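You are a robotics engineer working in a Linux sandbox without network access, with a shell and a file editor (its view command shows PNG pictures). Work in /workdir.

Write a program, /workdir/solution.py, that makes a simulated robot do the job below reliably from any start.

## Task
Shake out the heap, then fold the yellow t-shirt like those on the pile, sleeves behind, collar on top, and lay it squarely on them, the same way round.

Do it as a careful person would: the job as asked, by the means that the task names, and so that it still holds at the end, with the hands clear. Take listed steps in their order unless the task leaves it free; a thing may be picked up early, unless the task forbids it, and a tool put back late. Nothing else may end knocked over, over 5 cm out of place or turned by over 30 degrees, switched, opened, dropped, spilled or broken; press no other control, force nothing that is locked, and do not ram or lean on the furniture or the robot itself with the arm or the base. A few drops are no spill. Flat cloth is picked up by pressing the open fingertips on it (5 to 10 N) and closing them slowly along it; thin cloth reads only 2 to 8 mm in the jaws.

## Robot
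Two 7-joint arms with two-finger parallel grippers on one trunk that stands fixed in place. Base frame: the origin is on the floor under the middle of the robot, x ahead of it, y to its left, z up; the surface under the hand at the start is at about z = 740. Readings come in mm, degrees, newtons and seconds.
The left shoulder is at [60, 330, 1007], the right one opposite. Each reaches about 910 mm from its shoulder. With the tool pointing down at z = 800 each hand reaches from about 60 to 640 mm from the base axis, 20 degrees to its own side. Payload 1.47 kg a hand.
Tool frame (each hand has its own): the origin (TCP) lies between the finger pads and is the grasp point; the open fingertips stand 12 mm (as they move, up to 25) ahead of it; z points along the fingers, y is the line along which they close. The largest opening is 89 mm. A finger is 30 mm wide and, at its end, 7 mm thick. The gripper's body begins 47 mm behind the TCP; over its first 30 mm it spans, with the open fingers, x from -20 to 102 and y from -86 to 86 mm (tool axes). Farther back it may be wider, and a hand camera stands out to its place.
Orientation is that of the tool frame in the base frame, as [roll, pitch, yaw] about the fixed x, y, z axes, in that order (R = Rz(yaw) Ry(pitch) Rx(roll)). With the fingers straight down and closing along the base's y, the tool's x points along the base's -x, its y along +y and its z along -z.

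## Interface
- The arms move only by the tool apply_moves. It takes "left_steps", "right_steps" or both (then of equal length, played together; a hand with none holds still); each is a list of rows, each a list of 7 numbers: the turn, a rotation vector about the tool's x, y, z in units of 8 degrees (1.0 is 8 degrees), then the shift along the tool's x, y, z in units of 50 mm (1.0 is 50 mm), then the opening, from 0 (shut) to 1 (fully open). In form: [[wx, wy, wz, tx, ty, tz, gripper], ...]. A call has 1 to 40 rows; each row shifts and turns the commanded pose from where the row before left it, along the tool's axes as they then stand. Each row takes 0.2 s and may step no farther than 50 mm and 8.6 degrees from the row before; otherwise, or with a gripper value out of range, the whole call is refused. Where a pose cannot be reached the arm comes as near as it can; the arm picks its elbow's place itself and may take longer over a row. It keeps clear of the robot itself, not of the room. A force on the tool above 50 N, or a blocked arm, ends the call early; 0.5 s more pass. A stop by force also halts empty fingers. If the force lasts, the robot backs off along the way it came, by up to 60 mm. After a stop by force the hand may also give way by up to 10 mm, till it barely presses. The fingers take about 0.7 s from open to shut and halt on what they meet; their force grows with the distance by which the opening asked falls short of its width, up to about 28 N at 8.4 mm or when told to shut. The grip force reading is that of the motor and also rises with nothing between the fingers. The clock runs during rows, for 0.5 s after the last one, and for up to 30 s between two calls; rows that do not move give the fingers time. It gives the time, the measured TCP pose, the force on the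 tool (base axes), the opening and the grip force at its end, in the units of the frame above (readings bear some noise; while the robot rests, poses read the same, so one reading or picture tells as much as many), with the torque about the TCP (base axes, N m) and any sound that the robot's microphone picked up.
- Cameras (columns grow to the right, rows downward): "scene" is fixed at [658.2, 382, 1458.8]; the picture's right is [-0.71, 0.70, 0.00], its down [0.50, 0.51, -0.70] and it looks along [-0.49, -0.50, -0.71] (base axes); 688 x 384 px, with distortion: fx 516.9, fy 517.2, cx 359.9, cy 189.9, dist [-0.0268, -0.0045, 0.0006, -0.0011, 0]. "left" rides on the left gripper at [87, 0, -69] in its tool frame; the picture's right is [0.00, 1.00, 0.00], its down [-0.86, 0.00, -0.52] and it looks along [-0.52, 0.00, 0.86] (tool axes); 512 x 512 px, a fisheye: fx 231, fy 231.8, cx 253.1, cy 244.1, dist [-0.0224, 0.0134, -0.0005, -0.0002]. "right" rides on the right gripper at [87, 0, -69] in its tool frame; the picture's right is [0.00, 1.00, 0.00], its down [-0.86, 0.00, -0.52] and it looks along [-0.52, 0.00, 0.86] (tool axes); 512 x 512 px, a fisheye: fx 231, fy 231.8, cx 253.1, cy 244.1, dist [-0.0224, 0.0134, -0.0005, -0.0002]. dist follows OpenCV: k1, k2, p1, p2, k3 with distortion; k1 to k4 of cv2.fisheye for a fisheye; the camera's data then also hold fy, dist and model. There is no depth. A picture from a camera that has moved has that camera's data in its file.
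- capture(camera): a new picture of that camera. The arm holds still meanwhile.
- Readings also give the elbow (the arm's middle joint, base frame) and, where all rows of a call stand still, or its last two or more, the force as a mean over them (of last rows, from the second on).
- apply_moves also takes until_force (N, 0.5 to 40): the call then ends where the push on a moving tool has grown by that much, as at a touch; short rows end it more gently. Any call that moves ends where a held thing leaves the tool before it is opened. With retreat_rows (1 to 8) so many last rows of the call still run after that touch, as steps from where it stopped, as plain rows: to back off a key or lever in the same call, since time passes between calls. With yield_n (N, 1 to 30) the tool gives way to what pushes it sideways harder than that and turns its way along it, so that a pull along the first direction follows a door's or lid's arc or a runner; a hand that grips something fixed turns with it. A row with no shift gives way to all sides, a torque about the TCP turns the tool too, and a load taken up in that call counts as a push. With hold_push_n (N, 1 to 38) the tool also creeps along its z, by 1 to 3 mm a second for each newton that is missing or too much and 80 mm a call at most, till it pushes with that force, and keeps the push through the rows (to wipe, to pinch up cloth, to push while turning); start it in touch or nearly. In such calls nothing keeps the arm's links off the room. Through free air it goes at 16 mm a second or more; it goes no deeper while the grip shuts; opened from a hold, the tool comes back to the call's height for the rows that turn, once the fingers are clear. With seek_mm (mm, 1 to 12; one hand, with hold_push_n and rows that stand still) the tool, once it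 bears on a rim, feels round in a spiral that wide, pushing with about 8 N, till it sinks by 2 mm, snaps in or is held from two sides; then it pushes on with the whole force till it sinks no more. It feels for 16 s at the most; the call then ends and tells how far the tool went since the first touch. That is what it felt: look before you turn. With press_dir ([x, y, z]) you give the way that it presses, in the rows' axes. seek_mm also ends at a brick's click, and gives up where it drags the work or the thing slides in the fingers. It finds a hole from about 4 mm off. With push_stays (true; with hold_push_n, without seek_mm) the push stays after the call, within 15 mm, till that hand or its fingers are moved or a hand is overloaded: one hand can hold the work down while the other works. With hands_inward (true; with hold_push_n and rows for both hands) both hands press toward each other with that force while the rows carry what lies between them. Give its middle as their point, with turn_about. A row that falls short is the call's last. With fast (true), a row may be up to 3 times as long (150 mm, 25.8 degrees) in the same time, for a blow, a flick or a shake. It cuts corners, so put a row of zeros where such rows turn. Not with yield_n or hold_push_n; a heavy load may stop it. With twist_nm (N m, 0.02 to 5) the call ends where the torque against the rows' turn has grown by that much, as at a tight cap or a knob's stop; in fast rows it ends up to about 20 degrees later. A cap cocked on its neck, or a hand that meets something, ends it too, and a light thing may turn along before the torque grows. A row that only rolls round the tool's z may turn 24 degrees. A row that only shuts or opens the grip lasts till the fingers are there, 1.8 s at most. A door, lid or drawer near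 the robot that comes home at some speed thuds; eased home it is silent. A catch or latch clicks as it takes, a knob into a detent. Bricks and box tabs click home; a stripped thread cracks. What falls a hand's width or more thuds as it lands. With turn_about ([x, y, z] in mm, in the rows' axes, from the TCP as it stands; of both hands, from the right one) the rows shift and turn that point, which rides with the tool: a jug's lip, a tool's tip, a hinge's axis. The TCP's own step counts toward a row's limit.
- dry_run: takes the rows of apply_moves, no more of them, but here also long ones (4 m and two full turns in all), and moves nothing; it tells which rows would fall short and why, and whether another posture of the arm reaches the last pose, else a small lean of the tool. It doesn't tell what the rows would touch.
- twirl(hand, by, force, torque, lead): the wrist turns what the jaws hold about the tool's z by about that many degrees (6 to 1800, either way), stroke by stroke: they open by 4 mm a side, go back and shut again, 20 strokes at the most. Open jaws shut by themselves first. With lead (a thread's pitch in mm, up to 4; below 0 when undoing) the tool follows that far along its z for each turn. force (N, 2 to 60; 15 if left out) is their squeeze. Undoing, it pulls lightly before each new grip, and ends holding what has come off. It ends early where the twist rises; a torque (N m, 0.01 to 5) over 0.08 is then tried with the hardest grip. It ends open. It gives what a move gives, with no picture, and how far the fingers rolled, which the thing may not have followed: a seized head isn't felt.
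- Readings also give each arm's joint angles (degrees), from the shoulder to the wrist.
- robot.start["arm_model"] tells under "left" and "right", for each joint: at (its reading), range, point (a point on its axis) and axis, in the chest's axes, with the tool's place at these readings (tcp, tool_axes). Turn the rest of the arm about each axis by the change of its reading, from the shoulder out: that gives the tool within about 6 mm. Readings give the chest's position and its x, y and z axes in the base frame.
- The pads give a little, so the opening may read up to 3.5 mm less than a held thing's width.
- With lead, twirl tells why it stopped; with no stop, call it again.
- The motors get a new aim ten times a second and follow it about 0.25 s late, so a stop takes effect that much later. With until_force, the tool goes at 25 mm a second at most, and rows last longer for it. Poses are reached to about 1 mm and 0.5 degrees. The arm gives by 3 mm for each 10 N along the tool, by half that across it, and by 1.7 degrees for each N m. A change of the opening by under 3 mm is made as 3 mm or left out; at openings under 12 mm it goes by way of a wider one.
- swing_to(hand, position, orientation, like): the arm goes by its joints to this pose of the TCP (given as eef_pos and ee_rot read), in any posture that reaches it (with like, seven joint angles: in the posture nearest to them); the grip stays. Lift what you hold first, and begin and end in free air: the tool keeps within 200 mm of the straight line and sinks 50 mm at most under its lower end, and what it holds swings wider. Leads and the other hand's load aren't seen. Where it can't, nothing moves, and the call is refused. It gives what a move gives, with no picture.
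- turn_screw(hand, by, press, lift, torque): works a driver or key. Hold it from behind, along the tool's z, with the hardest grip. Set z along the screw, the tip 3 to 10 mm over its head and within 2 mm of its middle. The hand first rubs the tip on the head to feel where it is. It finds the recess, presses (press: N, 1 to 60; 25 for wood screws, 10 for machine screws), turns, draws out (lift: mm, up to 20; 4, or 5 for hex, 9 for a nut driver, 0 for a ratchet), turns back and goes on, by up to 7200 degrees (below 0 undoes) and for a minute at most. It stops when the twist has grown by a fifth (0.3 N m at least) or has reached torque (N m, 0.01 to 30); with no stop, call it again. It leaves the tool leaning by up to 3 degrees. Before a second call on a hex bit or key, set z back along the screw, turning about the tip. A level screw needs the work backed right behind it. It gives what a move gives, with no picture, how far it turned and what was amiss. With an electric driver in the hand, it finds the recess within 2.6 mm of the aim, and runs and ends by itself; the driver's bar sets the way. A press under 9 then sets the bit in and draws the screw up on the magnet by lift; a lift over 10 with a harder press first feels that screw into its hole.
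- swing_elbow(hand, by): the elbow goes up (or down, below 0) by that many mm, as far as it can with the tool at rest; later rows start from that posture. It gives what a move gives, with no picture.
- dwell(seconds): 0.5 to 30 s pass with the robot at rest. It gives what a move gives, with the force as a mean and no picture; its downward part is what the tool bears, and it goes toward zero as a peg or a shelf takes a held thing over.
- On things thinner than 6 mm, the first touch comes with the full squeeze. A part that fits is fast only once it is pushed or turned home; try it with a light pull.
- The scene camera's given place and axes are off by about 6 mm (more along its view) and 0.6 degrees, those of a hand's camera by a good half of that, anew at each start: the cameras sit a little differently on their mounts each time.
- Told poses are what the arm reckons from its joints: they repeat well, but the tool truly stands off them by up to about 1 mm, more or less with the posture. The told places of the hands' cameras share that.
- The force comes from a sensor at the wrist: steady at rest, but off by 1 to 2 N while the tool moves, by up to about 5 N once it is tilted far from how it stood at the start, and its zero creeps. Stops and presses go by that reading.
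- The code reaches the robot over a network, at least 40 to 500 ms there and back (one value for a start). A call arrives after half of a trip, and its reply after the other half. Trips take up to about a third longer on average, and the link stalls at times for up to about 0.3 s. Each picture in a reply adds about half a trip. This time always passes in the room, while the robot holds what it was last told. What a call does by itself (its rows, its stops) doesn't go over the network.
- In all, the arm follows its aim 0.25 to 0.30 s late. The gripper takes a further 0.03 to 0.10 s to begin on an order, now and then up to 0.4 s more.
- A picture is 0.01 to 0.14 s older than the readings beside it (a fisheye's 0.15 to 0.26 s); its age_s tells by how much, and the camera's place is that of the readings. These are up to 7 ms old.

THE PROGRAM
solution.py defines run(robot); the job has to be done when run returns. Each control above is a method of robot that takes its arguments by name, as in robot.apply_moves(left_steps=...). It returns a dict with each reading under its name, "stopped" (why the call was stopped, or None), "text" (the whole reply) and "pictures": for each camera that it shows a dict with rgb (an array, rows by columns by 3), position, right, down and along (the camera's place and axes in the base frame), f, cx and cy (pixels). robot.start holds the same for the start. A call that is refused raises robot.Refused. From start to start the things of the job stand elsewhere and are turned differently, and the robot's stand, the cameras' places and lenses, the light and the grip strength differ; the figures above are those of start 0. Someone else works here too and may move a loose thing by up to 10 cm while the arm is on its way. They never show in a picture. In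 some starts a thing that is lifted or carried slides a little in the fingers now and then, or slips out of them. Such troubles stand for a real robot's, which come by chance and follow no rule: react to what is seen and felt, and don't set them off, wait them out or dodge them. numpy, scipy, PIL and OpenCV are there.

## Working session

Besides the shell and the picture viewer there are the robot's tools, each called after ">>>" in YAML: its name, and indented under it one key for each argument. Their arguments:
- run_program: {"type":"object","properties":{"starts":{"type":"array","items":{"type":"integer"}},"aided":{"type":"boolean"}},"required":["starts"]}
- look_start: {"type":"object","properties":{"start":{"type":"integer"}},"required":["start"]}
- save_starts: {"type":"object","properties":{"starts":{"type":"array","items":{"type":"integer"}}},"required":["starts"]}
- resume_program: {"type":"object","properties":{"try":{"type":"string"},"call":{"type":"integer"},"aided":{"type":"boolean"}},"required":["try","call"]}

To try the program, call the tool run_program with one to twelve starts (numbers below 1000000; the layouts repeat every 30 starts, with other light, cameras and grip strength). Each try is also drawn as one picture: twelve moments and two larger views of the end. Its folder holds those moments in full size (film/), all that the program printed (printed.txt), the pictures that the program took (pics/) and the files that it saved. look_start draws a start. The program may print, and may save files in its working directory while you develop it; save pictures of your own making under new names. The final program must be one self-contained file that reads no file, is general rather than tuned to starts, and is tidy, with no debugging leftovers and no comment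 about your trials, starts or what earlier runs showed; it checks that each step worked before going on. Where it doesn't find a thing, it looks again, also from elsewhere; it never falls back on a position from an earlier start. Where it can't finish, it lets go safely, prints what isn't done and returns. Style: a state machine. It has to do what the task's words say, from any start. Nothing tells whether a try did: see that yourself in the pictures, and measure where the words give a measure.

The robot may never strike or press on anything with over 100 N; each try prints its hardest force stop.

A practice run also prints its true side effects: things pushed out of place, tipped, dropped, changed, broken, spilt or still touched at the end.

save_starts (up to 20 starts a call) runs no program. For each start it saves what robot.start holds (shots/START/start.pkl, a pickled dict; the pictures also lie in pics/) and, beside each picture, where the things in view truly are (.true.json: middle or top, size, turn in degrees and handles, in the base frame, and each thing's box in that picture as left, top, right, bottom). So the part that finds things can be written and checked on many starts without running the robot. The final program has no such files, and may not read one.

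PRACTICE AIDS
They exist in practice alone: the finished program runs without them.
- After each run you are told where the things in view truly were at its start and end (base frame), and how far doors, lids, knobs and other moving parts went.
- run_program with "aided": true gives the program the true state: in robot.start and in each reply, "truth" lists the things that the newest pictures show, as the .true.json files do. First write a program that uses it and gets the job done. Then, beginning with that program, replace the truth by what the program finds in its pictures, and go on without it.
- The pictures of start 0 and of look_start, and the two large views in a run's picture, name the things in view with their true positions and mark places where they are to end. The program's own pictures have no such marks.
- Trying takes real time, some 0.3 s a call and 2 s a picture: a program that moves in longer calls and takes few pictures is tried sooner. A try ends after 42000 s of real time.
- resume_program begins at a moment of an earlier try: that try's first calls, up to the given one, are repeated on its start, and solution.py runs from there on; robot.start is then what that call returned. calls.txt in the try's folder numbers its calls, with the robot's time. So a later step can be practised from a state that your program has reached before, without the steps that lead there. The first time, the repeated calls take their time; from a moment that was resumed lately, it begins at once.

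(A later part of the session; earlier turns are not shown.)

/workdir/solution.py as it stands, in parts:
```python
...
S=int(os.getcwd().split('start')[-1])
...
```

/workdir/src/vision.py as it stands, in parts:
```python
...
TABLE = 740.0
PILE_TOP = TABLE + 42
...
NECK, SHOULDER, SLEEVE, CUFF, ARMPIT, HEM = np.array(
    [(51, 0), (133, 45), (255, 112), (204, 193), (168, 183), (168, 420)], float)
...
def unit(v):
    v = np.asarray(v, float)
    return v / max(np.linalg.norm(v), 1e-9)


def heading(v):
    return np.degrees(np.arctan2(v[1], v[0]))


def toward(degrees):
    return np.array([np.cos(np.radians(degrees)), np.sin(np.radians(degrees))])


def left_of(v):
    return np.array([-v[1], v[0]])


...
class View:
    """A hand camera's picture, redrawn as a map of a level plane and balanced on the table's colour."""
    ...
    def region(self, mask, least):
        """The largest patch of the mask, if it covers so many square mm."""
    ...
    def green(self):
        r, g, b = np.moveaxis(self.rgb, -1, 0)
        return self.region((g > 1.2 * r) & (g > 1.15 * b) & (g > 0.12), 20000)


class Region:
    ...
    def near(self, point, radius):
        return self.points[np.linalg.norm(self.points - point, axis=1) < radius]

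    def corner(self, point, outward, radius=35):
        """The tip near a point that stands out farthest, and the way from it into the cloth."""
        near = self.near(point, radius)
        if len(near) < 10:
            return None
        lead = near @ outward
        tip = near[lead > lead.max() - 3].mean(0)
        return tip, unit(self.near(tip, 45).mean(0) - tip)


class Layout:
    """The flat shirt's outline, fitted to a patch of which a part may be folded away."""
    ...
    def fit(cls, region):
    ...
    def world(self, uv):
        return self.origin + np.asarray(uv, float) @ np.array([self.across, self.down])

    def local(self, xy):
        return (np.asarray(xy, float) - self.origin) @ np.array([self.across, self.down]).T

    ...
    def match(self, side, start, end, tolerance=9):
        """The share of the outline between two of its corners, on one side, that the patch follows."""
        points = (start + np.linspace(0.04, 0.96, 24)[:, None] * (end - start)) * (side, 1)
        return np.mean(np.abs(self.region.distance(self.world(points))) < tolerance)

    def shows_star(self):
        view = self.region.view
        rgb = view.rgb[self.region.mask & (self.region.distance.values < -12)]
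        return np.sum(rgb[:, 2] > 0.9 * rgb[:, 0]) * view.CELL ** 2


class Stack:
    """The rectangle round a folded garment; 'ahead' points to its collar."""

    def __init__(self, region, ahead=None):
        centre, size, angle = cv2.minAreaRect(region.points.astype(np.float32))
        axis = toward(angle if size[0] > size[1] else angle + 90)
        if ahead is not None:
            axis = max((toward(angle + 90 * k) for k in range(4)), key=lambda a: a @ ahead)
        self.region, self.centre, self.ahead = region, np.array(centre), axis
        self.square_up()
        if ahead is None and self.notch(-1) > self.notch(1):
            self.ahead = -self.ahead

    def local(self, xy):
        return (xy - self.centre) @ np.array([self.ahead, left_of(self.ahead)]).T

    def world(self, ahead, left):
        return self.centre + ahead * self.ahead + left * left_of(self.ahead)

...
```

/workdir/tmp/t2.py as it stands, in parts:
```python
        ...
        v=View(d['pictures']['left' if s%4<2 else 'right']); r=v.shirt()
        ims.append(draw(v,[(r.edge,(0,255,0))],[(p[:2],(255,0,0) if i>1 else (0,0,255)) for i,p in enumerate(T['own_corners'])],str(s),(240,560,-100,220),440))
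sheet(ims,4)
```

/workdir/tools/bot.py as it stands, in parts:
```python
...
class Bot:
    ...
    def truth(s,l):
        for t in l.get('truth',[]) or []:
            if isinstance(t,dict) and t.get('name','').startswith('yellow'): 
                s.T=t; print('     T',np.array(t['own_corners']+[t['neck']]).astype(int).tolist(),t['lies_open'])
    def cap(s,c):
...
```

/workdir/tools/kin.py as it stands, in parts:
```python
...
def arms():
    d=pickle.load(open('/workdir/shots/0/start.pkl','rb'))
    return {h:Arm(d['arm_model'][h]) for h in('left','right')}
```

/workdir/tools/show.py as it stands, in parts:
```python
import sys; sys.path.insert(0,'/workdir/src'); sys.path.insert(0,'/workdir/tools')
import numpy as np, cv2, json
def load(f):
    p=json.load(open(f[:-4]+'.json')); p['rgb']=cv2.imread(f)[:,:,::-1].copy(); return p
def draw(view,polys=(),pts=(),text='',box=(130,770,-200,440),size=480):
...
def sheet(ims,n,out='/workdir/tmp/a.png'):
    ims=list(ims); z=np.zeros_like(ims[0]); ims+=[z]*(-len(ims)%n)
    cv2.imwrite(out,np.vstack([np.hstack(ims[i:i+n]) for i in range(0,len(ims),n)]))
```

View /workdir/tmp/a.png

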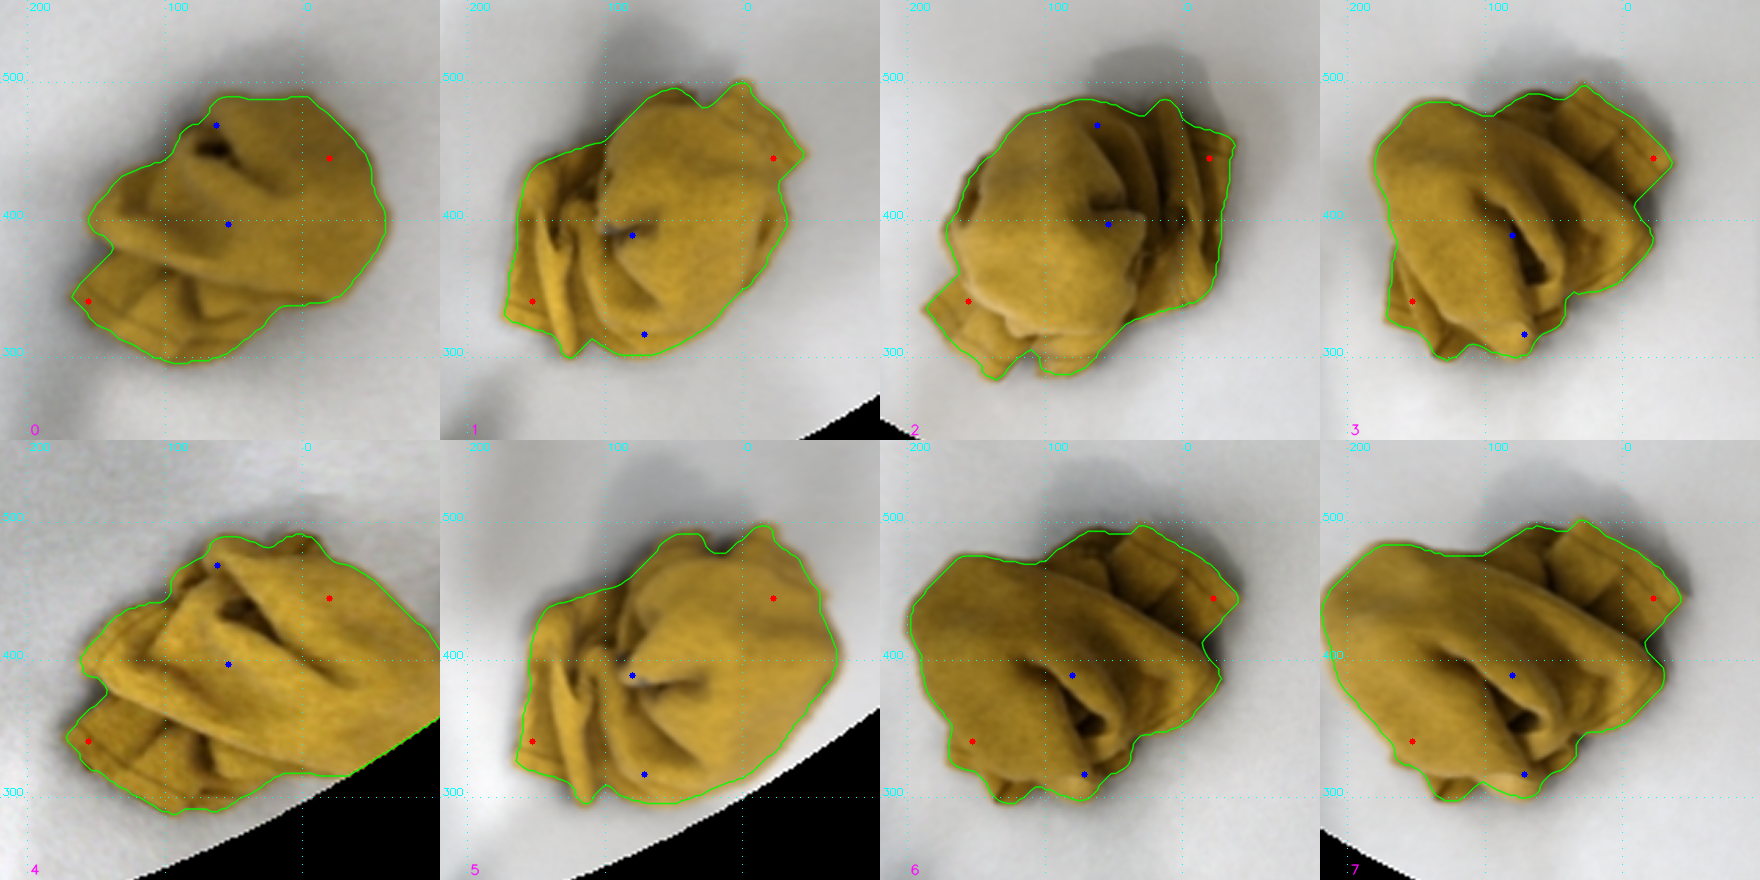

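```bash
cd /workdir; cat > tmp/t3.py <<'E'
import sys,time,pickle,glob; sys.path.insert(0,'/workdir/tools')
from show import *; from vision import *
piles={p[0]:p[1:] for p in json.load(open('tmp/piles.json'))}
ims=[]
for s,p in [(4,load('runs/006_start4/pics/005_right.png'))]+[(s,pickle.load(open(f'shots/{s}/start.pkl','rb'))['pictures']['right']) for s in (13,27,16)]:
    v=View(p,PILE_TOP-3); g=v.green(); S=Stack(g); x,y,h=piles[s]
    a=toward(h); R=np.array([[x,y]])+np.array([[i*114.5,j*94.5] for i,j in((1,1),(1,-1),(-1,-1),(-1,1))])@np.array([a,left_of(a)])
    ims.append(draw(v,[(g.edge,(0,255,0)),(R,(255,0,0))],[],str(s),(x-160,x+160,y-160,y+160),440))
    print(s,p['position'],S.centre-(x,y),S.length,S.width)
sheet(ims,4,'/workdir/tmp/b.png')
E
python tmp/t3.py
```

```text
4 [465.3, -139.5, 1219.5] [-0.50358265  1.72073138] 214.60944853418334 178.56382603064338
13 [ 393.3 -124.9 1105.8] [-5.36176727 -3.45074432] 213.9910661673512 176.43871313943072
27 [ 294.5  -95.9 1140.4] [-2.50438112 -0.36316977] 210.68468639299186 174.84595778049015
16 [ 412.8  -95.1 1077. ] [4.22568945 8.53127165] 204.71323256528558 182.96954477959156
```

View /workdir/tmp/b.png

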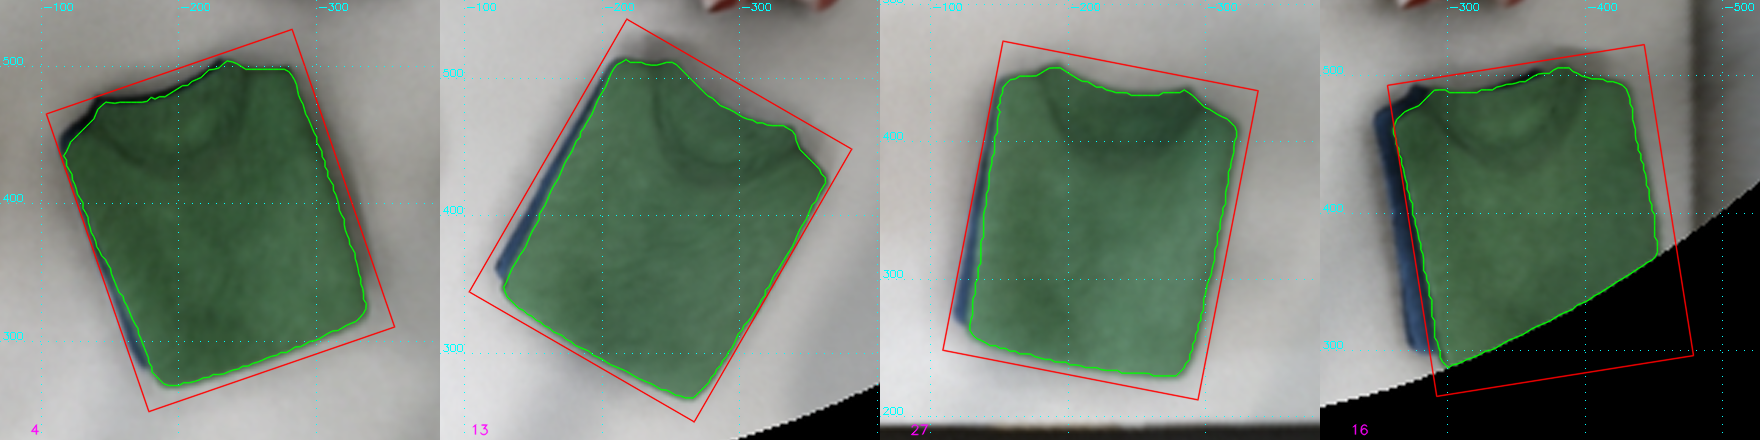

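```bash
cd /workdir; cat > src/motion.py <<'E'
import numpy as np
from scipy.spatial.transform import Rotation
from vision import *

HANDS = ('left', 'right')
SHOULDERS = {'left': np.array([60.0, 330, 1007]), 'right': np.array([60.0, -330, 1007])}
RESTS = {'left': (400, 230, 1125), 'right': (380, -170, 1125)}
POSTURES = {'left': (20, -10, 0, 110, 0, 80, 0), 'right': (-20, -10, 50, 110, 0, 80, 0)}
YAWS = {'left': 180, 'right': -180}
WALL = -520.0
FINGERTIP = 24.6
PINCH_OPENING = 0.36
ROW_TIME = 0.2


class Mishap(Exception):
    """A step did not work, so the shirt has to be looked at afresh."""


def aim(xy=None, z=None, yaw=None, lean=None, grip=None):
    """A hand's pose: fingertip place, yaw, lean of the fingers (a level vector, degrees) and opening.

    What is left out stays as it is."""
    parts = [(xy, 2), (z, 1), (yaw, 1), (lean, 2), (grip, 1)]
    return np.concatenate([np.full(size, np.nan if part is None else part, float) for part, size in parts])


def leg(left=None, right=None, speed=500, rows=1):
    """A straight stretch of a path, in at least so many rows and at so many mm a second at most."""
    return {'left': left, 'right': right, 'speed': speed, 'rows': rows}


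def tool_frame(hand, pose):
    """TCP and tool axes for a pose, leaning the fingers outward as far as the arm's reach demands."""
    reach = pose[:3] - SHOULDERS[hand]
    leans = pose[4:6] + np.arange(0, 80, 0.5)[:, None] * unit(reach[:2])
    tilts = Rotation.from_rotvec(np.c_[leans[:, 1], -leans[:, 0], np.zeros(len(leans))], degrees=True)
    fingers = tilts.apply([0, 0, -1])
    knuckle = reach - (247 + FINGERTIP) * fingers
    lengthwise = np.sum(knuckle * fingers, axis=1)
    crosswise = np.linalg.norm(knuckle - lengthwise[:, None] * fingers, axis=1)
    excess = np.maximum(np.hypot(lengthwise, crosswise - 76) - 625, 0)
    axes = (tilts[int(np.argmin(excess))] * Rotation.from_euler('z', pose[3], degrees=True)).as_matrix() * (-1, 1, -1)
    return pose[:3] - FINGERTIP * axes[:, 2], axes


class Arm:
    """Kinematics of one arm, and its bulk as a set of balls."""
    HAND_BALLS = np.array([(0, 0, 5, 20), (0, 25, -35, 24), (0, -25, -35, 24), (0, 22, -85, 38), (0, -22, -85, 38),
                           (0, 18, -130, 40), (0, -18, -130, 40), (0, 0, -185, 45), (0, 0, -247, 48),
                           (87, 0, -72, 26), (50, 0, -95, 20)], float)

    def __init__(self, model, chest):
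        self.zero, self.limits = np.array(model['at']), np.array(model['range'])
        self.points, self.tcp = np.array(model['point']) + chest, np.array(model['tcp']) + chest
        self.axes = np.array([unit(axis) for axis in model['axis']])
        self.tool = Rotation.from_matrix(np.array(model['tool_axes']).T).as_matrix()

    def forward(self, angles):
        turns = Rotation.from_rotvec(self.axes * (angles - self.zero)[:, None], degrees=True).as_matrix()
        turn, shift, points, axes = np.eye(3), np.zeros(3), [], []
        for point, axis, joint in zip(self.points, self.axes, turns):
            points.append(turn @ point + shift)
            axes.append(turn @ axis)
            shift = shift + turn @ (point - joint @ point)
            turn = turn @ joint
        return turn @ self.tcp + shift, turn @ self.tool, np.array(points), np.array(axes)

    def follow(self, angles, tcp, tool, steps=4):
        """The joint angles after moving the tool straight to a pose by the least joint motion."""
        angles = np.array(angles, float)
        for remaining in [*range(steps, 0, -1), 1]:
            at, turned, points, axes = self.forward(angles)
            rates = np.vstack([np.cross(axes, at - points).T / 1000, axes.T])
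            error = np.r_[(tcp - at) / 1000, Rotation.from_matrix(tool @ turned.T).as_rotvec()] / remaining
            angles += np.degrees(rates.T @ np.linalg.solve(rates @ rates.T + 1e-4 * np.eye(6), error))
        return angles

    def balls(self, angles):
        tcp, tool, points, axes = self.forward(angles)
        hand = np.c_[tcp + self.HAND_BALLS[:, :3] @ tool.T, self.HAND_BALLS[:, 3]]
        forearm = np.c_[points[4] + np.arange(0, 350, 55)[:, None] * axes[4], np.full(7, 50)]
        return np.vstack([hand, forearm, np.r_[points[3], 75]])


class Hands:
    """Moves both hands along paths, keeping track of their poses and of what they hold."""

    def __init__(self, robot):
        self.robot, self.reading = robot, robot.start
        chest = np.array(robot.start.get('chest position', (0, 0, 1007)))
        self.arms = {hand: Arm(robot.start['arm_model'][hand], chest) for hand in HANDS}
        self.poses = {hand: aim(0, 0, YAWS[hand], 0, 1) for hand in HANDS}
        self.frames, self.holding = {}, set()
        for hand in HANDS:
            self.resync(hand)

    def xy(self, hand):
        return self.poses[hand][:2].copy()

    def height(self, hand):
        return self.poses[hand][2]

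    def yaw(self, hand):
        return self.poses[hand][3]

    def gap(self, hand):
        return self.reading[hand + '_finger_gap']

    def joints(self, hand):
        return np.array(self.reading[hand + '_joint angles'], float)

    def measured(self, hand):
        axes = Rotation.from_euler('xyz', self.reading[hand + '_ee_rot'], degrees=True).as_matrix()
        return np.array(self.reading[hand + '_eef_pos'], float), axes

    def resync(self, hand):
        """Takes the hand's pose from the readings."""
        tcp, axes = self.frames[hand] = self.measured(hand)
        lean = unit(axes[:2, 2]) * np.degrees(np.arccos(np.clip(-axes[2, 2], -1, 1)))
        upright = Rotation.from_rotvec([-lean[1], lean[0], 0], degrees=True).as_matrix() @ axes
        yaw = self.yaw(hand) + (heading(-upright[:, 0]) - self.yaw(hand) + 180) % 360 - 180
        self.poses[hand][:6] = np.r_[tcp + FINGERTIP * axes[:, 2], yaw, lean]

    def settle(self, hand):
        """Swings an empty hand to its rest in a posture that keeps the elbow away from the wall."""
        pose = aim(RESTS[hand][:2], RESTS[hand][2], YAWS[hand], 0, self.poses[hand][6])
        tcp, axes = tool_frame(hand, pose)
        like = self.arms[hand].follow(POSTURES[hand], tcp, axes, steps=20)
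        self.reading = self.robot.swing_to(hand=hand, position=tcp.tolist(), like=like.tolist(),
                                           orientation=Rotation.from_matrix(axes).as_euler('xyz', True).tolist())
        self.poses[hand] = pose
        self.resync(hand)

    def plan(self, legs):
        """Splits legs into rows: for each moving hand, a list of poses with their tool frames."""
        movers = [hand for hand in HANDS if any(stretch[hand] is not None for stretch in legs)]
        path = {hand: [(self.poses[hand], *self.frames[hand])] for hand in movers}
        for stretch in legs:
            starts = {hand: path[hand][-1][0] for hand in movers}
            shifts = {hand: np.zeros(7) if stretch[hand] is None else np.nan_to_num(stretch[hand] - starts[hand])
                      for hand in movers}
            longest = max(np.linalg.norm(shift[:3]) for shift in shifts.values())
            rows = max(stretch['rows'], int(np.ceil(longest / (stretch['speed'] * ROW_TIME) - 0.01)))
            for rows in range(rows, rows + 30):
                added = {hand: [(pose, *tool_frame(hand, pose)) for pose in
                                starts[hand] + np.arange(1, rows + 1)[:, None] / rows * shifts[hand]]
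                         for hand in movers}
                steps = np.vstack([self.steps(path[hand][-1:] + added[hand]) for hand in movers])
                if self.size(steps) < 2.9 and all(abs(shift[3]) < 24 * rows for shift in shifts.values()):
                    break
            for hand in movers:
                path[hand] += added[hand]
        return path

    @staticmethod
    def steps(path):
        return np.array([np.r_[Rotation.from_matrix(axes.T @ turned).as_rotvec(degrees=True) / 8,
                               axes.T @ (to - at) / 50, np.clip(pose[6], 0, 1)]
                         for (_, at, axes), (pose, to, turned) in zip(path, path[1:])])

    @staticmethod
    def size(steps):
        """The longest row, as a multiple of what a plain row may be."""
        return max(np.linalg.norm(steps[:, :3], axis=1).max() / 1.07, np.linalg.norm(steps[:, 3:6], axis=1).max())

    def margin(self, path):
        """The least room along a path, between the arms, to the wall and to the joints' limits."""
        angles, least = {hand: self.joints(hand) for hand in HANDS}, []
        for row in range(1, len(next(iter(path.values())))):
            for hand in path:
                angles[hand] = self.arms[hand].follow(angles[hand], *path[hand][row][1:], steps=2)
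            left, right = (self.arms[hand].balls(angles[hand]) for hand in HANDS)
            apart = np.linalg.norm(left[:, None, :3] - right[:, :3], axis=2) - left[:, None, 3] - right[:, 3]
            wall = min(np.min(right[:, 1] - right[:, 3]), right[-1, 1] - 100) - WALL
            joints = min(np.min((angles[hand] - self.arms[hand].limits.T) * [[1], [-1]]) for hand in path)
            least.append((apart.min(), wall, joints))
        return np.min(least, axis=0)

    def move(self, *legs, **options):
        """Runs a path. Raises a Mishap if it is unsafe or ends early, or if the cloth slips out."""
        path = self.plan(legs)
        if self.margin(path).min() < 0:
            raise Mishap('the arms have no room for a move')
        steps = {hand: self.steps(path[hand]) for hand in path}
        count = len(next(iter(steps.values())))
        for first in range(0, count, 40):
            rows = {hand + '_steps': steps[hand][first:first + 40] for hand in steps}
            fast = {'fast': True} if self.size(np.vstack(list(rows.values()))) > 0.999 else {}
            self.reading = self.robot.apply_moves(**{k: v.tolist() for k, v in rows.items()}, **fast, **options)
            strayed = False
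            for hand in path:
                pose, *self.frames[hand] = path[hand][min(first + 40, count)]
                self.poses[hand] = pose.copy()
                if options or np.linalg.norm(self.measured(hand)[0] - self.frames[hand][0]) > 12:
                    strayed = not options
                    self.resync(hand)
            self.holding -= {hand for hand in path if self.poses[hand][6] > 0.05}
            slipped = {hand for hand in self.holding if self.gap(hand) < 0.8}
            self.holding -= slipped
            if slipped:
                raise Mishap('the cloth slipped out of a hand')
            if strayed:
                raise Mishap('a move ended early')

    def pinch(self, hand, xy, yaw, floor=TABLE, shift=(0, 0), others=()):
        """Presses the fingertips on the cloth, after the other legs given, and closes them along it."""
        self.move(*others, leg(**{hand: aim(xy, floor + 75, yaw, 0, PINCH_OPENING)}),
                  leg(**{hand: aim(z=floor + 6)}, speed=200))
        self.move(leg(**{hand: aim()}, rows=3), leg(**{hand: aim(np.add(xy, shift), grip=0)}, rows=5), hold_push_n=7)
        if self.gap(hand) < 0.8:
            raise Mishap('a pinch took no cloth')
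        self.holding.add(hand)

    def picture(self, hand):
        return self.robot.capture(camera=hand)['pictures'][hand]
E
python - <<'E'
import pickle
d=pickle.load(open('/workdir/shots/0/start.pkl','rb')); print(list(d.keys())); print({k:(type(v).__name__ if k=='rgb' else v) for k,v in d['pictures']['left'].items()})
E
grep -n "go8\|go[0-9]* " runs/006_start2/printed.txt | cut -c1-250 | head -14; grep -n -i "leave\|left the\|X " runs/006_start1/printed.txt | cut -c1-400 | head
```

```text
['stopped', 'text', 'clock', 'left_eef_pos', 'left_ee_rot', 'left_wrist_force', 'left_wrist_torque', 'left_finger_gap', 'left_grip_force', 'left_joint angles', 'left_elbow', 'right_eef_pos', 'right_ee_rot', 'right_wrist_force', 'right_wrist_torque', 'right_finger_gap', 'right_grip_force', 'right_joint angles', 'right_elbow', 'chest position', 'chest axes', 'pictures', 'arm_model']
{'position': array([ 298.6,  254.7, 1174.9]), 'right': array([-8.e-04,  1.e+00, -7.e-04]), 'down': array([0.8556, 0.0011, 0.5177]), 'along': array([ 5.177e-01, -2.000e-04, -8.556e-01]), 'f': 231.0, 'cx': 253.1, 'cy': 244.1, 'fy': 231.8, 'dist': array([-0.0224,  0.0134, -0.0005, -0.0002]), 'model': 'fisheye', 'age_s': 0.178, 'rgb': 'ndarray'}
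8:3 go5 53.3s t=9.6 l [347.5, 144.4, 772.3] [-180, 0, 26] F[0.1, 0.2, 0.3] gap35.8 | r [379.7, -139.8, 1150.2] [180, 0, 0] F[0.3, -0.1, -0.3] gap89.0 E [-10.1, -268.2, 1289.8] 
10:4 go8 104.1s t=12.2 l [349.7, 143.3, 768.5] [180, 0, 27] F[-0.5, 0.1, 8.8] gap3.5 | r [379.6, -139.8, 1150.2] [180, 0, 0] F[0.3, 0.0, -0.2] gap89.0 E [-10.1, -268.2, 1289.8] 
12:5 go16 127.6s t=17.5 l [448.9, 128.9, 1287.1] [-180, 0, 0] F[-0.3, -0.1, -0.7] gap3.5 | r [379.7, -139.9, 1150.2] [180, 0, 0] F[0.0, -0.4, -0.1] gap89.0 E [-10.1, -268.2, 1289.8] 
14:6 go15 82.2s t=21.2 l [398.3, 331.4, 849.7] [-180, 0, 0] F[0.3, 0.5, 0.2] gap3.5 | r [380.4, -230.0, 1099.4] [180, 0, 0] F[-0.1, -0.1, -0.3] gap89.0 E [-39.0, -267.0, 1280.1] 
16:7 go3 36.3s t=22.6 l [398.0, 331.1, 849.9] [-180, 0, 0] F[0.0, 0.0, -0.2] gap3.5 | r [399.1, 0.4, 1000.4] [180, 0, 0] F[0.0, -0.7, -0.4] gap89.0 E [96.2, -293.0, 1300.0] 
20:9 go4 35.8s t=24.2 l [398.2, 330.6, 849.7] [-180, 0, 0] F[-0.1, 0.0, 0.0] gap3.5 | r [465.6, -12.7, 772.4] [-180, 0, 11] F[0.1, -0.1, 0.3] gap35.5 E [264.2, -312.8, 1223.0] 
22:10 go8 89.6s t=27.6 l [398.1, 330.6, 849.7] [-180, 0, 0] F[0.0, 0.0, 0.1] gap3.5 | r [467.0, -10.7, 766.9] [-179, 0, 11] F[-0.3, 0.2, 7.1] gap3.5 E [268.0, -311.9, 1220.1] 
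24:11 go7 75.3s t=30.5 l [479.2, 294.7, 1160.2] [-180, 0, 0] F[0.0, -0.1, -0.5] gap3.5 | r [477.2, -53.1, 1157.1] [180, 0, 0] F[0.3, 0.0, -0.5] gap3.5 E [166.9, -312.9, 1284.0] 
26:12 go15 132.6s t=34.6 l [480.9, 364.5, 1160.2] [180, 0, 0] F[0.0, -2.4, -0.4] gap3.5 | r [480.1, -124.4, 1159.8] [180, 0, 0] F[0.2, 2.5, -0.5] gap3.5 E [114.8, -311.1, 1298.9] stopped in row 15 (right hand): the force on the tool changed by as muc
29:13 go8 65.6s t=36.9 l [479.9, 360.7, 1161.3] [180, 0, 0] F[0.2, -1.6, -0.4] gap3.5 | r [480.0, -120.1, 1161.1] [180, 0, 0] F[0.0, 1.2, -0.3] gap3.5 E [117.1, -310.1, 1299.0] 
33:15 go24 313.2s t=48.9 l [238.2, 361.9, 899.1] [-180, 0, 0] F[-0.1, 0.1, -0.1] gap31.4 | r [240.0, -121.8, 899.8] [180, 0, 0] F[-0.2, -0.1, 0.1] gap31.7 E [-137.1, -303.0, 1228.1] 
35:16 go4 10.0s t=51.2 l [432.3, 131.7, 1150.6] [180, 0, 0] F[-0.2, -0.2, 0.0] gap88.3 | r [381.4, -198.6, 1150.1] [180, 0, 0] F[0.2, -0.2, -0.2] gap89.0 E [-18.9, -284.9, 1291.3] 
39:18 go5 7.7s t=53.0 l [365.9, 83.4, 772.5] [-180, 0, 54] F[0.0, 0.3, 0.0] gap35.5 | r [231.5, -107.5, 772.4] [180, 0, 55] F[0.1, -0.4, 0.6] gap35.8 E [14.8, -295.1, 1298.9] 
41:19 go8 199.9s t=60.9 l [366.9, 83.0, 768.9] [-180, 0, 55] F[-1.3, 1.2, 7.0] gap8.0 | r [232.2, -105.0, 767.7] [180, 0, 55] F[0.4, 0.3, 6.1] gap3.8 E [25.1, -293.0, 1300.1] 
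23:     X ['right hand out of reach, approached as far as the arm can: row 4 (row 4: the arm is stretched; short by 26.0 mm and 0.0 degrees)']
39:     X ['left hand out of reach, approached as far as the arm can: row 3 (row 3: the arm is stretched; short by 7.0 mm and 0.0 degrees)']
44:     X ['left hand out of reach, approached as far as the arm can: row 1 (row 1: the arm is stretched; short by 22.0 mm and 0.0 degrees)', 'right hand out of reach, approached as far as the arm can: row 1 (row 1: the arm is stretched; short by 33.0 mm and 0.0 degrees)']
```

```bash
cd /workdir; python - <<'E'
import re
s=open('src/motion.py').read()
s=s.replace("RESTS = {'left': (400, 230, 1125), 'right': (380, -170, 1125)}","RESTS = {'left': (370, 130, 1125), 'right': (370, -200, 1125)}")
open('src/motion.py','w').write(s)
s=open('src/vision.py').read()
s=s.replace('''    def corner(self, point''','''    def sharpest_corner(self, allowed):
        """The allowed point of the edge that has the least cloth round it."""
        points = [point for point in self.edge if allowed(point)]
        cloth = [sum(len(self.near(point, radius)) / radius ** 2 for radius in (16, 32)) for point in points]
        return points[int(np.argmin(cloth))] if points else None

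    def inward(self, tip):
        return unit(self.near(tip, 40).mean(0) - tip)

    def corner(self, point''')
s=s.replace('''        """The tip near a point that stands out farthest, and the way from it into the cloth."""''','''        """The tip near a point that stands out farthest."""''')
s=s.replace('''        tip = near[lead > lead.max() - 3].mean(0)
        return tip, unit(self.near(tip, 45).mean(0) - tip)
''','''        return near[lead > lead.max() - 2].mean(0)
''')
s=s.replace('''    def shows_star(self):
        view = self.region.view
        rgb = view.rgb[self.region.mask & (self.region.distance.values < -12)]
        return np.sum(rgb[:, 2] > 0.9 * rgb[:, 0]) * view.CELL ** 2
''','''    def shows_star(self):
        view = self.region.view
        rgb = view.rgb[self.region.mask & (self.region.distance.values < -12)]
        return np.sum(rgb[:, 2] > 0.9 * rgb[:, 0]) * view.CELL ** 2 > 200

    def side_fold(self, side):
        """How far from the shirt's middle the patch ends on one side, at the shoulder and at the hem."""
        uv = self.local(self.region.edge) * (side, 1)
        uv = uv[(uv[:, 0] > 0) & (uv[:, 1] > 70) & (uv[:, 1] < HEM[1] - 40)]
        if len(uv) < 20:
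            return None
        line = np.polyfit(uv[:, 1], uv[:, 0], 1)
        return np.polyval(line, [SHOULDER[1], HEM[1]]), np.abs(np.polyval(line, uv[:, 1]) - uv[:, 0]).max()

    def tips(self, side):
        """The tips of one side's sleeve and hem corner, as the patch shows them."""
        outward = side * self.across
        return (self.region.corner(self.world(SLEEVE * (side, 1)), outward - 0.25 * self.down),
                self.region.corner(self.world(HEM * (side, 1)), outward + self.down))
''')
open('src/vision.py','w').write(s)
E
cat > src/job.py <<'E'
import numpy as np
from vision import *
from motion import *

FOLDED_LENGTH, FOLDED_WIDTH = 222.0, 186.0
# Where the shirt is folded: the middle of its collar, with the hem to the robot's right.
FOLDING_PLACE = np.array([400.0, 338.0])
OPT = dict(gamma=8, slide=35, half_height=90, final='V2side')


def yaw_for(closing, preferred):
    """The yaw nearest the preferred one at which the fingers close along a line."""
    return preferred + (heading(closing) - preferred) % 180 - 90


def mirrored(point, line):
    """A point's mirror image in the line through two points."""
    normal = left_of(unit(line[1] - line[0]))
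    return point - 2 * ((point - line[0]) @ normal) * normal


class Job:
    """The state machine. Each state is a method that returns the next state."""

    def __init__(self, robot):
        self.hands = Hands(robot)
        self.shirt = self.layout = self.pile = self.side = None

    def run(self):
        state = self.start
        while state:
            try:
                state = state()
            except Mishap as mishap:
                print(f'{state.__name__}: {mishap}')
                state = self.recover

    def start(self):
        for hand in ('right', 'left'):
            self.hands.settle(hand)
        self.pile = self.find_pile()
        return self.survey

    def recover(self):
        hands = self.hands
        for hand in HANDS:
            hands.resync(hand)
        if hands.holding:
            drop = max(hands.height(hand) for hand in hands.holding) - TABLE - 40
            middle = np.mean([hands.xy(hand) for hand in hands.holding], axis=0)
            hands.move(leg(**{hand: aim(z=hands.height(hand) + 60) for hand in HANDS}))
            idle = {hand: self.rest(hand) for hand in HANDS if hand not in hands.holding}
            if 'left' in idle:
                idle['left'][1] = 330
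            if idle:
                hands.move(leg(**idle))
            shift = np.array([400, 100]) - middle
            hands.move(leg(**{hand: aim(hands.xy(hand) + shift, max(hands.height(hand) - drop - 60, TABLE + 30), lean=0)
                              for hand in hands.holding}, speed=300))
        hands.move(leg(aim(grip=PINCH_OPENING), aim(grip=PINCH_OPENING), rows=2))
        return self.survey

    @staticmethod
    def rest(hand):
        return aim(RESTS[hand][:2], RESTS[hand][2], YAWS[hand], 0, PINCH_OPENING)

    def withdraw(self):
        """Legs that take the empty hands up and back to their rests."""
        hands = self.hands
        up = {hand: aim(z=max(hands.height(hand), TABLE + 130)) for hand in HANDS}
        rising = [leg(**up)] if min(map(hands.height, HANDS)) < TABLE + 129 else []
        return [*rising, leg(self.rest('left'), self.rest('right'), speed=600)]

    def look(self):
        self.hands.move(*self.withdraw())
        self.shirt = View(self.hands.picture('left')).shirt()
        return self.shirt

    def find_pile(self):
        green = View(self.hands.picture('right'), PILE_TOP - 12).green()
        return Stack(green)

    def survey(self):
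        """Looks at the shirt and picks the step that suits how it lies."""
        layout = self.layout = Layout.fit(self.look())
        for side in (1, -1):
            sleeve, hem = layout.tips(side)
            if (sleeve is None or hem is None or layout.score < 520 or layout.match(side, SLEEVE, CUFF, 14) < 0.6
                    or layout.match(side, ARMPIT, HEM, 16) < 0.6):
                continue
            if not (self.in_reach('left', sleeve) and self.in_reach('right', hem) and (sleeve - hem)[1] > -40):
                continue
            self.side = side
            return self.fold_side if self.half_folded(side) else self.lay_out
        return self.shake_out

    @staticmethod
    def in_reach(hand, point):
        return 190 < np.linalg.norm(point - SHOULDERS[hand][:2]) < 700 and point[0] > 200

    def half_folded(self, side):
        """Whether the shirt lies flat on its front with the other side folded in."""
        layout, fold = self.layout, self.layout.side_fold(-side)
        edges = [(side, NECK, SLEEVE), (side, SLEEVE, CUFF), (side, ARMPIT, HEM), (side, HEM, HEM * (-0.4, 1)),
                 (-side, NECK, (NECK + SHOULDER) / 2)]
        return (fold is not None and not layout.shows_star() and min(layout.match(*edge) for edge in edges) > 0.7
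                and np.abs(fold[0] - FOLDED_WIDTH / 2).max() < 18 and fold[1] < 10)

    def shake(self, depth):
        """Legs that shake what the hands hold, twice."""
        hands = self.hands
        strokes = [leg(**{hand: aim(z=hands.height(hand) - down) for hand in hands.holding}, speed=720)
                   for down in (depth, depth, 0, 0)]
        return strokes * 2

    def shake_out(self):
        """Hangs the shirt from one corner, takes the corner farthest from it, and spreads it between the two."""
        hands, layout = self.hands, self.layout
        sleeves = [layout.tips(side)[0] for side in (1, -1)
                   if layout.score > 520 and layout.match(side, SLEEVE, CUFF) > 0.6]
        sleeves = [tip for tip in sleeves if tip is not None and self.in_reach('left', tip)]
        shirt = self.shirt
        if sleeves:
            tip = sleeves[0]
        else:
            hands.move(leg(left=aim(np.clip(shirt.centre - (87, 0), (280, 20), (480, 250)))))
            shirt = View(hands.picture('left')).shirt()
            tip = shirt.sharpest_corner(lambda point: self.in_reach('left', point))
        inward = shirt.inward(tip)
        hands.pinch('left', tip + 16 * inward, yaw_for(inward, 180))
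        hands.move(leg(left=aim(z=975), speed=300), leg(left=aim((450, 130), 1265, 180, 0), speed=400))
        hands.move(*self.shake(100), leg(left=aim((480, 60), 1195), speed=250),
                   leg(left=aim((400, 330), 825), speed=200), leg(right=aim((380, -20), 1010)))

        shirt = View(hands.picture('right')).shirt()
        far = shirt.edge[np.argmax(np.linalg.norm(shirt.edge - hands.xy('left'), axis=1))]
        inward = unit(shirt.inward(far) + unit(hands.xy('left') - far))
        hands.pinch('right', far + 15 * inward, yaw_for(inward, -180))

        def pair(x, z, span, speed):
            return leg(aim((x, middle + span / 2), z, 180, 0), aim((x, middle - span / 2), z, -180, 0), speed)

        pile_edge = max(self.pile.world(end * 115, 110)[1] for end in (1, -1))
        middle = np.clip(pile_edge + 255, 100, 125)
        span = np.linalg.norm(hands.xy('left') - hands.xy('right')) + 15
        hands.move(leg(aim(z=875), aim(z=875), 300), pair(480, 1135, span, 350))
        hands.move(pair(480, 1135, 505, 25), until_force=2.5)
        span = hands.xy('left')[1] - hands.xy('right')[1] - 10
        hands.move(pair(480, 1135, span, 100))
        hands.move(*self.shake(85), pair(620, 1075, span, 250), pair(600, 1015, span, 200),
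                   pair(335, 805, span, 225), pair(255, 762, span, 150))
        hands.move(leg(aim(grip=PINCH_OPENING), aim(grip=PINCH_OPENING), rows=2))
        return self.survey

    def take_side(self):
        """Pinches the sleeve tip with the left hand and the hem corner with the right one."""
        hands, tips = self.hands, dict(zip(HANDS, self.layout.tips(self.side)))
        turn = 90 - heading(tips['left'] - tips['right'])
        for hand, preferred in (('right', -200), ('left', 230)):
            inward = self.shirt.inward(tips[hand])
            hands.pinch(hand, tips[hand] + 17 * inward, yaw_for(inward, preferred - turn), shift=10 * inward)

    def lay_out(self):
        """Hangs the shirt from one side, draws it onto the table and folds that side in."""
        hands = self.hands
        self.take_side()
        held = {hand: self.layout.local(hands.xy(hand)) * (self.side, 1) for hand in HANDS}
        flat = {hand: FOLDING_PLACE - held[hand] for hand in HANDS}
        turn = heading(flat['left'] - flat['right']) - heading(hands.xy('left') - hands.xy('right'))
        yaws = {hand: hands.yaw(hand) + turn for hand in HANDS}
        drawn = toward(180 + OPT['gamma'])
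        slack = {hand: 3 * unit(sum(flat.values()) / 2 - flat[hand]) for hand in HANDS}

        def hanging(lift, back, speed):
            """The left hand so high, and so far back from where it would hold the shirt flat."""
            lower = {hand: (flat['left'] - flat[hand]) @ drawn for hand in HANDS}
            share = min(1, lift / 250)
            return leg(**{hand: aim(flat[hand] + slack[hand] - (back - lower[hand] * share) * drawn,
                                    TABLE + lift - lower[hand] * share, yaws[hand], 0) for hand in HANDS}, speed=speed)

        depth = (flat['left'] - FOLDING_PLACE + SLEEVE * (-1, 1)) @ drawn
        hands.move(leg(aim(z=TABLE + 150), aim(z=TABLE + 150), 300), hanging(depth + 40, 290, 350))
        hands.move(*self.shake(80))
        self.snapshot()
        slide = OPT['slide']
        hands.move(hanging(depth + 30, depth + slide + 20, 250), hanging(depth, depth + slide, 100),
                   hanging(250, 215, 200))
        line = FOLDING_PLACE - np.array([(FOLDED_WIDTH / 2, 0), (FOLDED_WIDTH / 2, HEM[1])])
        pulled = {'left': aim(flat['left'] + (45, -3), TABLE + 125), 'right': aim(flat['right'] + (14, 3), TABLE + 58)}
        self.fold_over(flat, line, TABLE + 16, [leg(**pulled, speed=180)], start=75)
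        return self.survey

    def snapshot(self):
        pass

    def fold_over(self, flat, line, landing, before=(), start=25, ceiling=150, leans=None):
        """Carries the held points over a fold line and lets them go on its other side."""
        hands = self.hands
        goals = {hand: mirrored(flat[hand], line) for hand in HANDS}
        onward = unit(goals['left'] - flat['left'])
        leans = leans or {hand: (np.zeros(2), -25 * onward) for hand in HANDS}
        arc = []
        for angle in np.linspace(start, 180, int(np.ceil((180 - start) / 27)) + 1):
            poses = {}
            for hand in HANDS:
                radius = np.linalg.norm(goals[hand] - flat[hand]) / 2
                share = (1 - np.cos(np.radians(angle))) / 2
                rise = min(0.8 * radius, ceiling) * np.sin(np.radians(angle))
                poses[hand] = aim(flat[hand] + (2 * radius - 12) * share * onward,
                                  TABLE + (landing - TABLE) * share + rise,
                                  lean=leans[hand][0] + share * np.subtract(*leans[hand][::-1]))
            arc.append(leg(**poses, speed=200))
        hands.move(*before, *arc)
        self.snapshot()
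        hands.move(leg(aim(grip=0.2), aim(grip=0.2), rows=2),
                   leg(**{hand: aim(hands.xy(hand) + 30 * onward, landing + 8) for hand in HANDS}, speed=100))

    def fold_side(self):
        """Folds the second side in, so that the strip gets the pile's width."""
        layout, side = self.layout, self.side
        first = layout.side_fold(-side)[0]
        second = FOLDED_WIDTH / 2 + 0.6 * (FOLDED_WIDTH / 2 - first)
        line = layout.world(np.c_[side * second, [SHOULDER[1], HEM[1]]])
        self.take_side()
        self.fold_over({hand: self.hands.xy(hand) for hand in HANDS}, line, TABLE + 20)
        return self.fold_in_half

    def fold_in_half(self):
        """Brings the collar over onto the hem."""
        hands = self.hands
        strip = Stack(self.look(), -self.layout.down)
        ahead = strip.ahead
        grips = {}
        for hand, left in (('right', 72), ('left', -72)):
            points = np.array([strip.world(a, left) for a in range(260, 120, -1)])
            grips[hand] = points[np.argmax(self.shirt.distance(points) < 0)] - 22 * ahead
        away = 30 * ahead + 6 * -left_of(ahead)
        hands.pinch('right', grips['right'], yaw_for(ahead, 0), shift=-10 * ahead,
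                    others=[leg(left=aim((500, 250), 1125), right=aim((330, 0), 950, -90))])
        hands.pinch('left', grips['left'], yaw_for(ahead, 180), shift=-10 * ahead,
                    others=[leg(right=aim(z=TABLE + 14, lean=away), rows=3)])
        top = strip.local(self.shirt.edge)[:, 0].max()
        line = np.array([strip.world(top - FOLDED_LENGTH, left) for left in (90, -90)])
        self.fold_over({hand: hands.xy(hand) for hand in HANDS}, line, TABLE + 28, ceiling=OPT['half_height'],
                       leans={'right': (away, away), 'left': (np.zeros(2), 22 * ahead + 6 * left_of(ahead))})
        self.collar = -ahead
        return self.stack

    def take_bundle(self, bundle, end):
        hands, ahead, left = self.hands, bundle.ahead, left_of(bundle.ahead)
        if OPT['final'] == 'V2side':
            at, off, yaws = bundle.length / 2 - 48, bundle.width / 2 - 18, (yaw_for(left, -270), yaw_for(left, 90))
        else:
            at, off, yaws = bundle.length / 2 - 42, bundle.width / 2 - 20, (yaw_for(ahead, -180), yaw_for(ahead, 180))
        grips = {'right': bundle.world(end * at, -end * off), 'left': bundle.world(end * at, end * off)}
        away = end * (14 * left - 20 * ahead)
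        hands.pinch('right', grips['right'], yaws[0], TABLE + 8, others=[leg(left=aim((470, 200)))])
        hands.pinch('left', grips['left'], yaws[1], TABLE + 8, others=[leg(right=aim(z=TABLE + 20, lean=away), rows=3)])

    def stack(self):
        """Carries the folded shirt to the pile by its collar end and draws it on."""
        hands = self.hands
        bundle = Stack(self.look(), self.collar)
        pile = self.pile = self.find_pile()
        self.take_bundle(bundle, 1)
        held = {hand: bundle.local(hands.xy(hand)) for hand in HANDS}
        self.carry(bundle, held, 1)
        return self.inspect

    def carry(self, bundle, held, end, tail=None):
        hands, pile = self.hands, self.pile
        goals = {hand: pile.world(*held[hand]) for hand in HANDS}
        turn = (heading(goals['left'] - goals['right']) - heading(hands.xy('left') - hands.xy('right')) + 180) % 360 - 180
        yaws = {hand: hands.yaw(hand) + turn for hand in HANDS}
        hang = abs(held['left'][0]) + bundle.length / 2 - 8
        lean = np.clip((-385 - goals['right'][1]) * 0.3, -4, 24)
        leans = {'right': -lean * left_of(pile.ahead), 'left': -(lean + 12) * left_of(pile.ahead)}
        onward = end * pile.ahead

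        def over(back, lift, speed):
            return leg(**{hand: aim(goals[hand] - back * onward, PILE_TOP + lift, yaws[hand], leans[hand])
                          for hand in HANDS}, speed=speed)

        middle, arm = (hands.xy('left') + hands.xy('right')) / 2, (hands.xy('left') - hands.xy('right')) / 2
        inward = unit(bundle.centre - middle)
        path = [leg(**{hand: aim(hands.xy(hand) + 0.4 * hang * inward, TABLE + 0.7 * hang) for hand in HANDS}, speed=200)]
        start, goal = middle + 0.6 * hang * inward, sum(goals.values()) / 2 - (hang + 25) * onward
        lifted = {hand: hands.poses[hand].copy() for hand in HANDS}
        for share in np.linspace(0, 1, 7):
            centre = start + share * (goal - start)
            offset = np.linalg.norm(arm) * toward(heading(arm) + share * turn)
            path.append(leg(**{hand: aim(centre + sign * offset, PILE_TOP + hang + 25, lifted[hand][3] + share * turn,
                                         lifted[hand][4:6] + share * (leans[hand] - lifted[hand][4:6]))
                               for hand, sign in zip(HANDS, (1, -1))}, speed=250))
        hands.move(*path)
        self.snapshot()
        hands.move(over(hang + 15, hang, 120), over(0.35 * hang, 0.5 * hang, 150), over(6, 40, 120), over(0, 18, 80))
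        hands.move(leg(aim(grip=0.25), aim(grip=0.25), rows=3))

    def inspect(self):
        self.hands.move(*self.withdraw())
        return None


def run(robot):
    Job(robot).run()
E
cat > src/dev.py <<'E'
import os, sys, time, traceback, functools
sys.path.insert(0,'/workdir/src')
import numpy as np
import job, motion, vision
from job import *
def r(a,n=0): return np.round(np.asarray(a,float),n).astype(int if n==0 else float).tolist()
class Stop(Exception): pass
class Spy:
    def __init__(s,robot,limit): s.r=robot; s.start=robot.start; s.Refused=robot.Refused; s.n=0; s.limit=limit; s.note=''
    def __getattr__(s,name):
        def f(**kw):
            l=getattr(s.r,name)(**kw); s.n+=1; s.last=l
            if name=='capture':
                print(s.n,'cap',kw['camera'],flush=True)
                for t in l.get('truth') or []:
                    if isinstance(t,dict) and t.get('name','').startswith('yellow') and 'own_corners' in t:
                        print('     T',r(t['own_corners']+[t['neck']]),t['lies_open'],t['top_z'])
            else:
                n=len(kw.get('left_steps') or kw.get('right_steps') or [])
                print(s.n,name[:2]+str(n),'t=%.1f'%l['clock'],'|'.join('%s%s F%s g%.1f'%(h[0],r(l[h+'_eef_pos']),r(l[h+'_wrist_force']),l[h+'_finger_gap']) for h in HANDS).replace(', ',','),s.note,(l['stopped'] or '')[:110],'REACH' if 'out of reach' in l['text'] else '',flush=True); s.note=''
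            if l['clock']>s.limit: raise Stop()
            return l
        return f
class DevJob(Job):
    def __init__(s,robot):
        super().__init__(robot); s.spy=robot
        m=s.hands.margin
        def margin(path):
            v=m(path); robot.note='m'+str(r(v)).replace(', ',',')
            if v.min()<0: print('   MARGIN',v)
            return v+(25,10,0)
        s.hands.margin=margin
    def snapshot(s): s.spy.capture(camera='scene')
    def run(s,state='start'):
        state=getattr(s,state); fails=0
        while state:
            print('==',state.__name__,flush=True)
            try: state=state()
            except Mishap as e:
                print('MISHAP',e); state=s.recover; fails+=1
                if fails>4: return
    def survey(s):
        nxt=super().survey(); L=s.layout
        print('   fit',round(L.score),'area',round(s.shirt.area/100),r(L.pose),'star',L.shows_star(),[[r(10*L.match(sd,a,b)) for a,b in((NECK,SLEEVE),(SLEEVE,CUFF),(ARMPIT,HEM),(HEM,HEM*(0,1)))] for sd in(1,-1)],'folds',[(r(f[0]),r(f[1])) if f else None for f in (L.side_fold(1),L.side_fold(-1))],'side',s.side)
        return nxt
    def inspect(s):
        s.hands.move(*s.withdraw())
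        s.hands.move(leg(right=aim((s.pile.centre[0]-87,max(s.pile.centre[1],-340)),1030)))
        y=View(s.hands.picture('right'),PILE_TOP+10).shirt(); B=Stack(y,s.pile.ahead)
        print('   RESULT off',r(s.pile.local(B.centre)),'turn',r(heading(B.ahead)-heading(s.pile.ahead)),'size',r([B.length,B.width]),'pile',r([s.pile.length,s.pile.width]))
        s.snapshot()
def go(robot,cls=DevJob,limit=220,state='start',**opt):
    OPT.update(opt); print(OPT)
    try: cls(Spy(robot,limit)).run(state)
    except Stop: print('time limit')
    except Exception: traceback.print_exc(file=sys.stdout)
E
```

```text
(no output)
```

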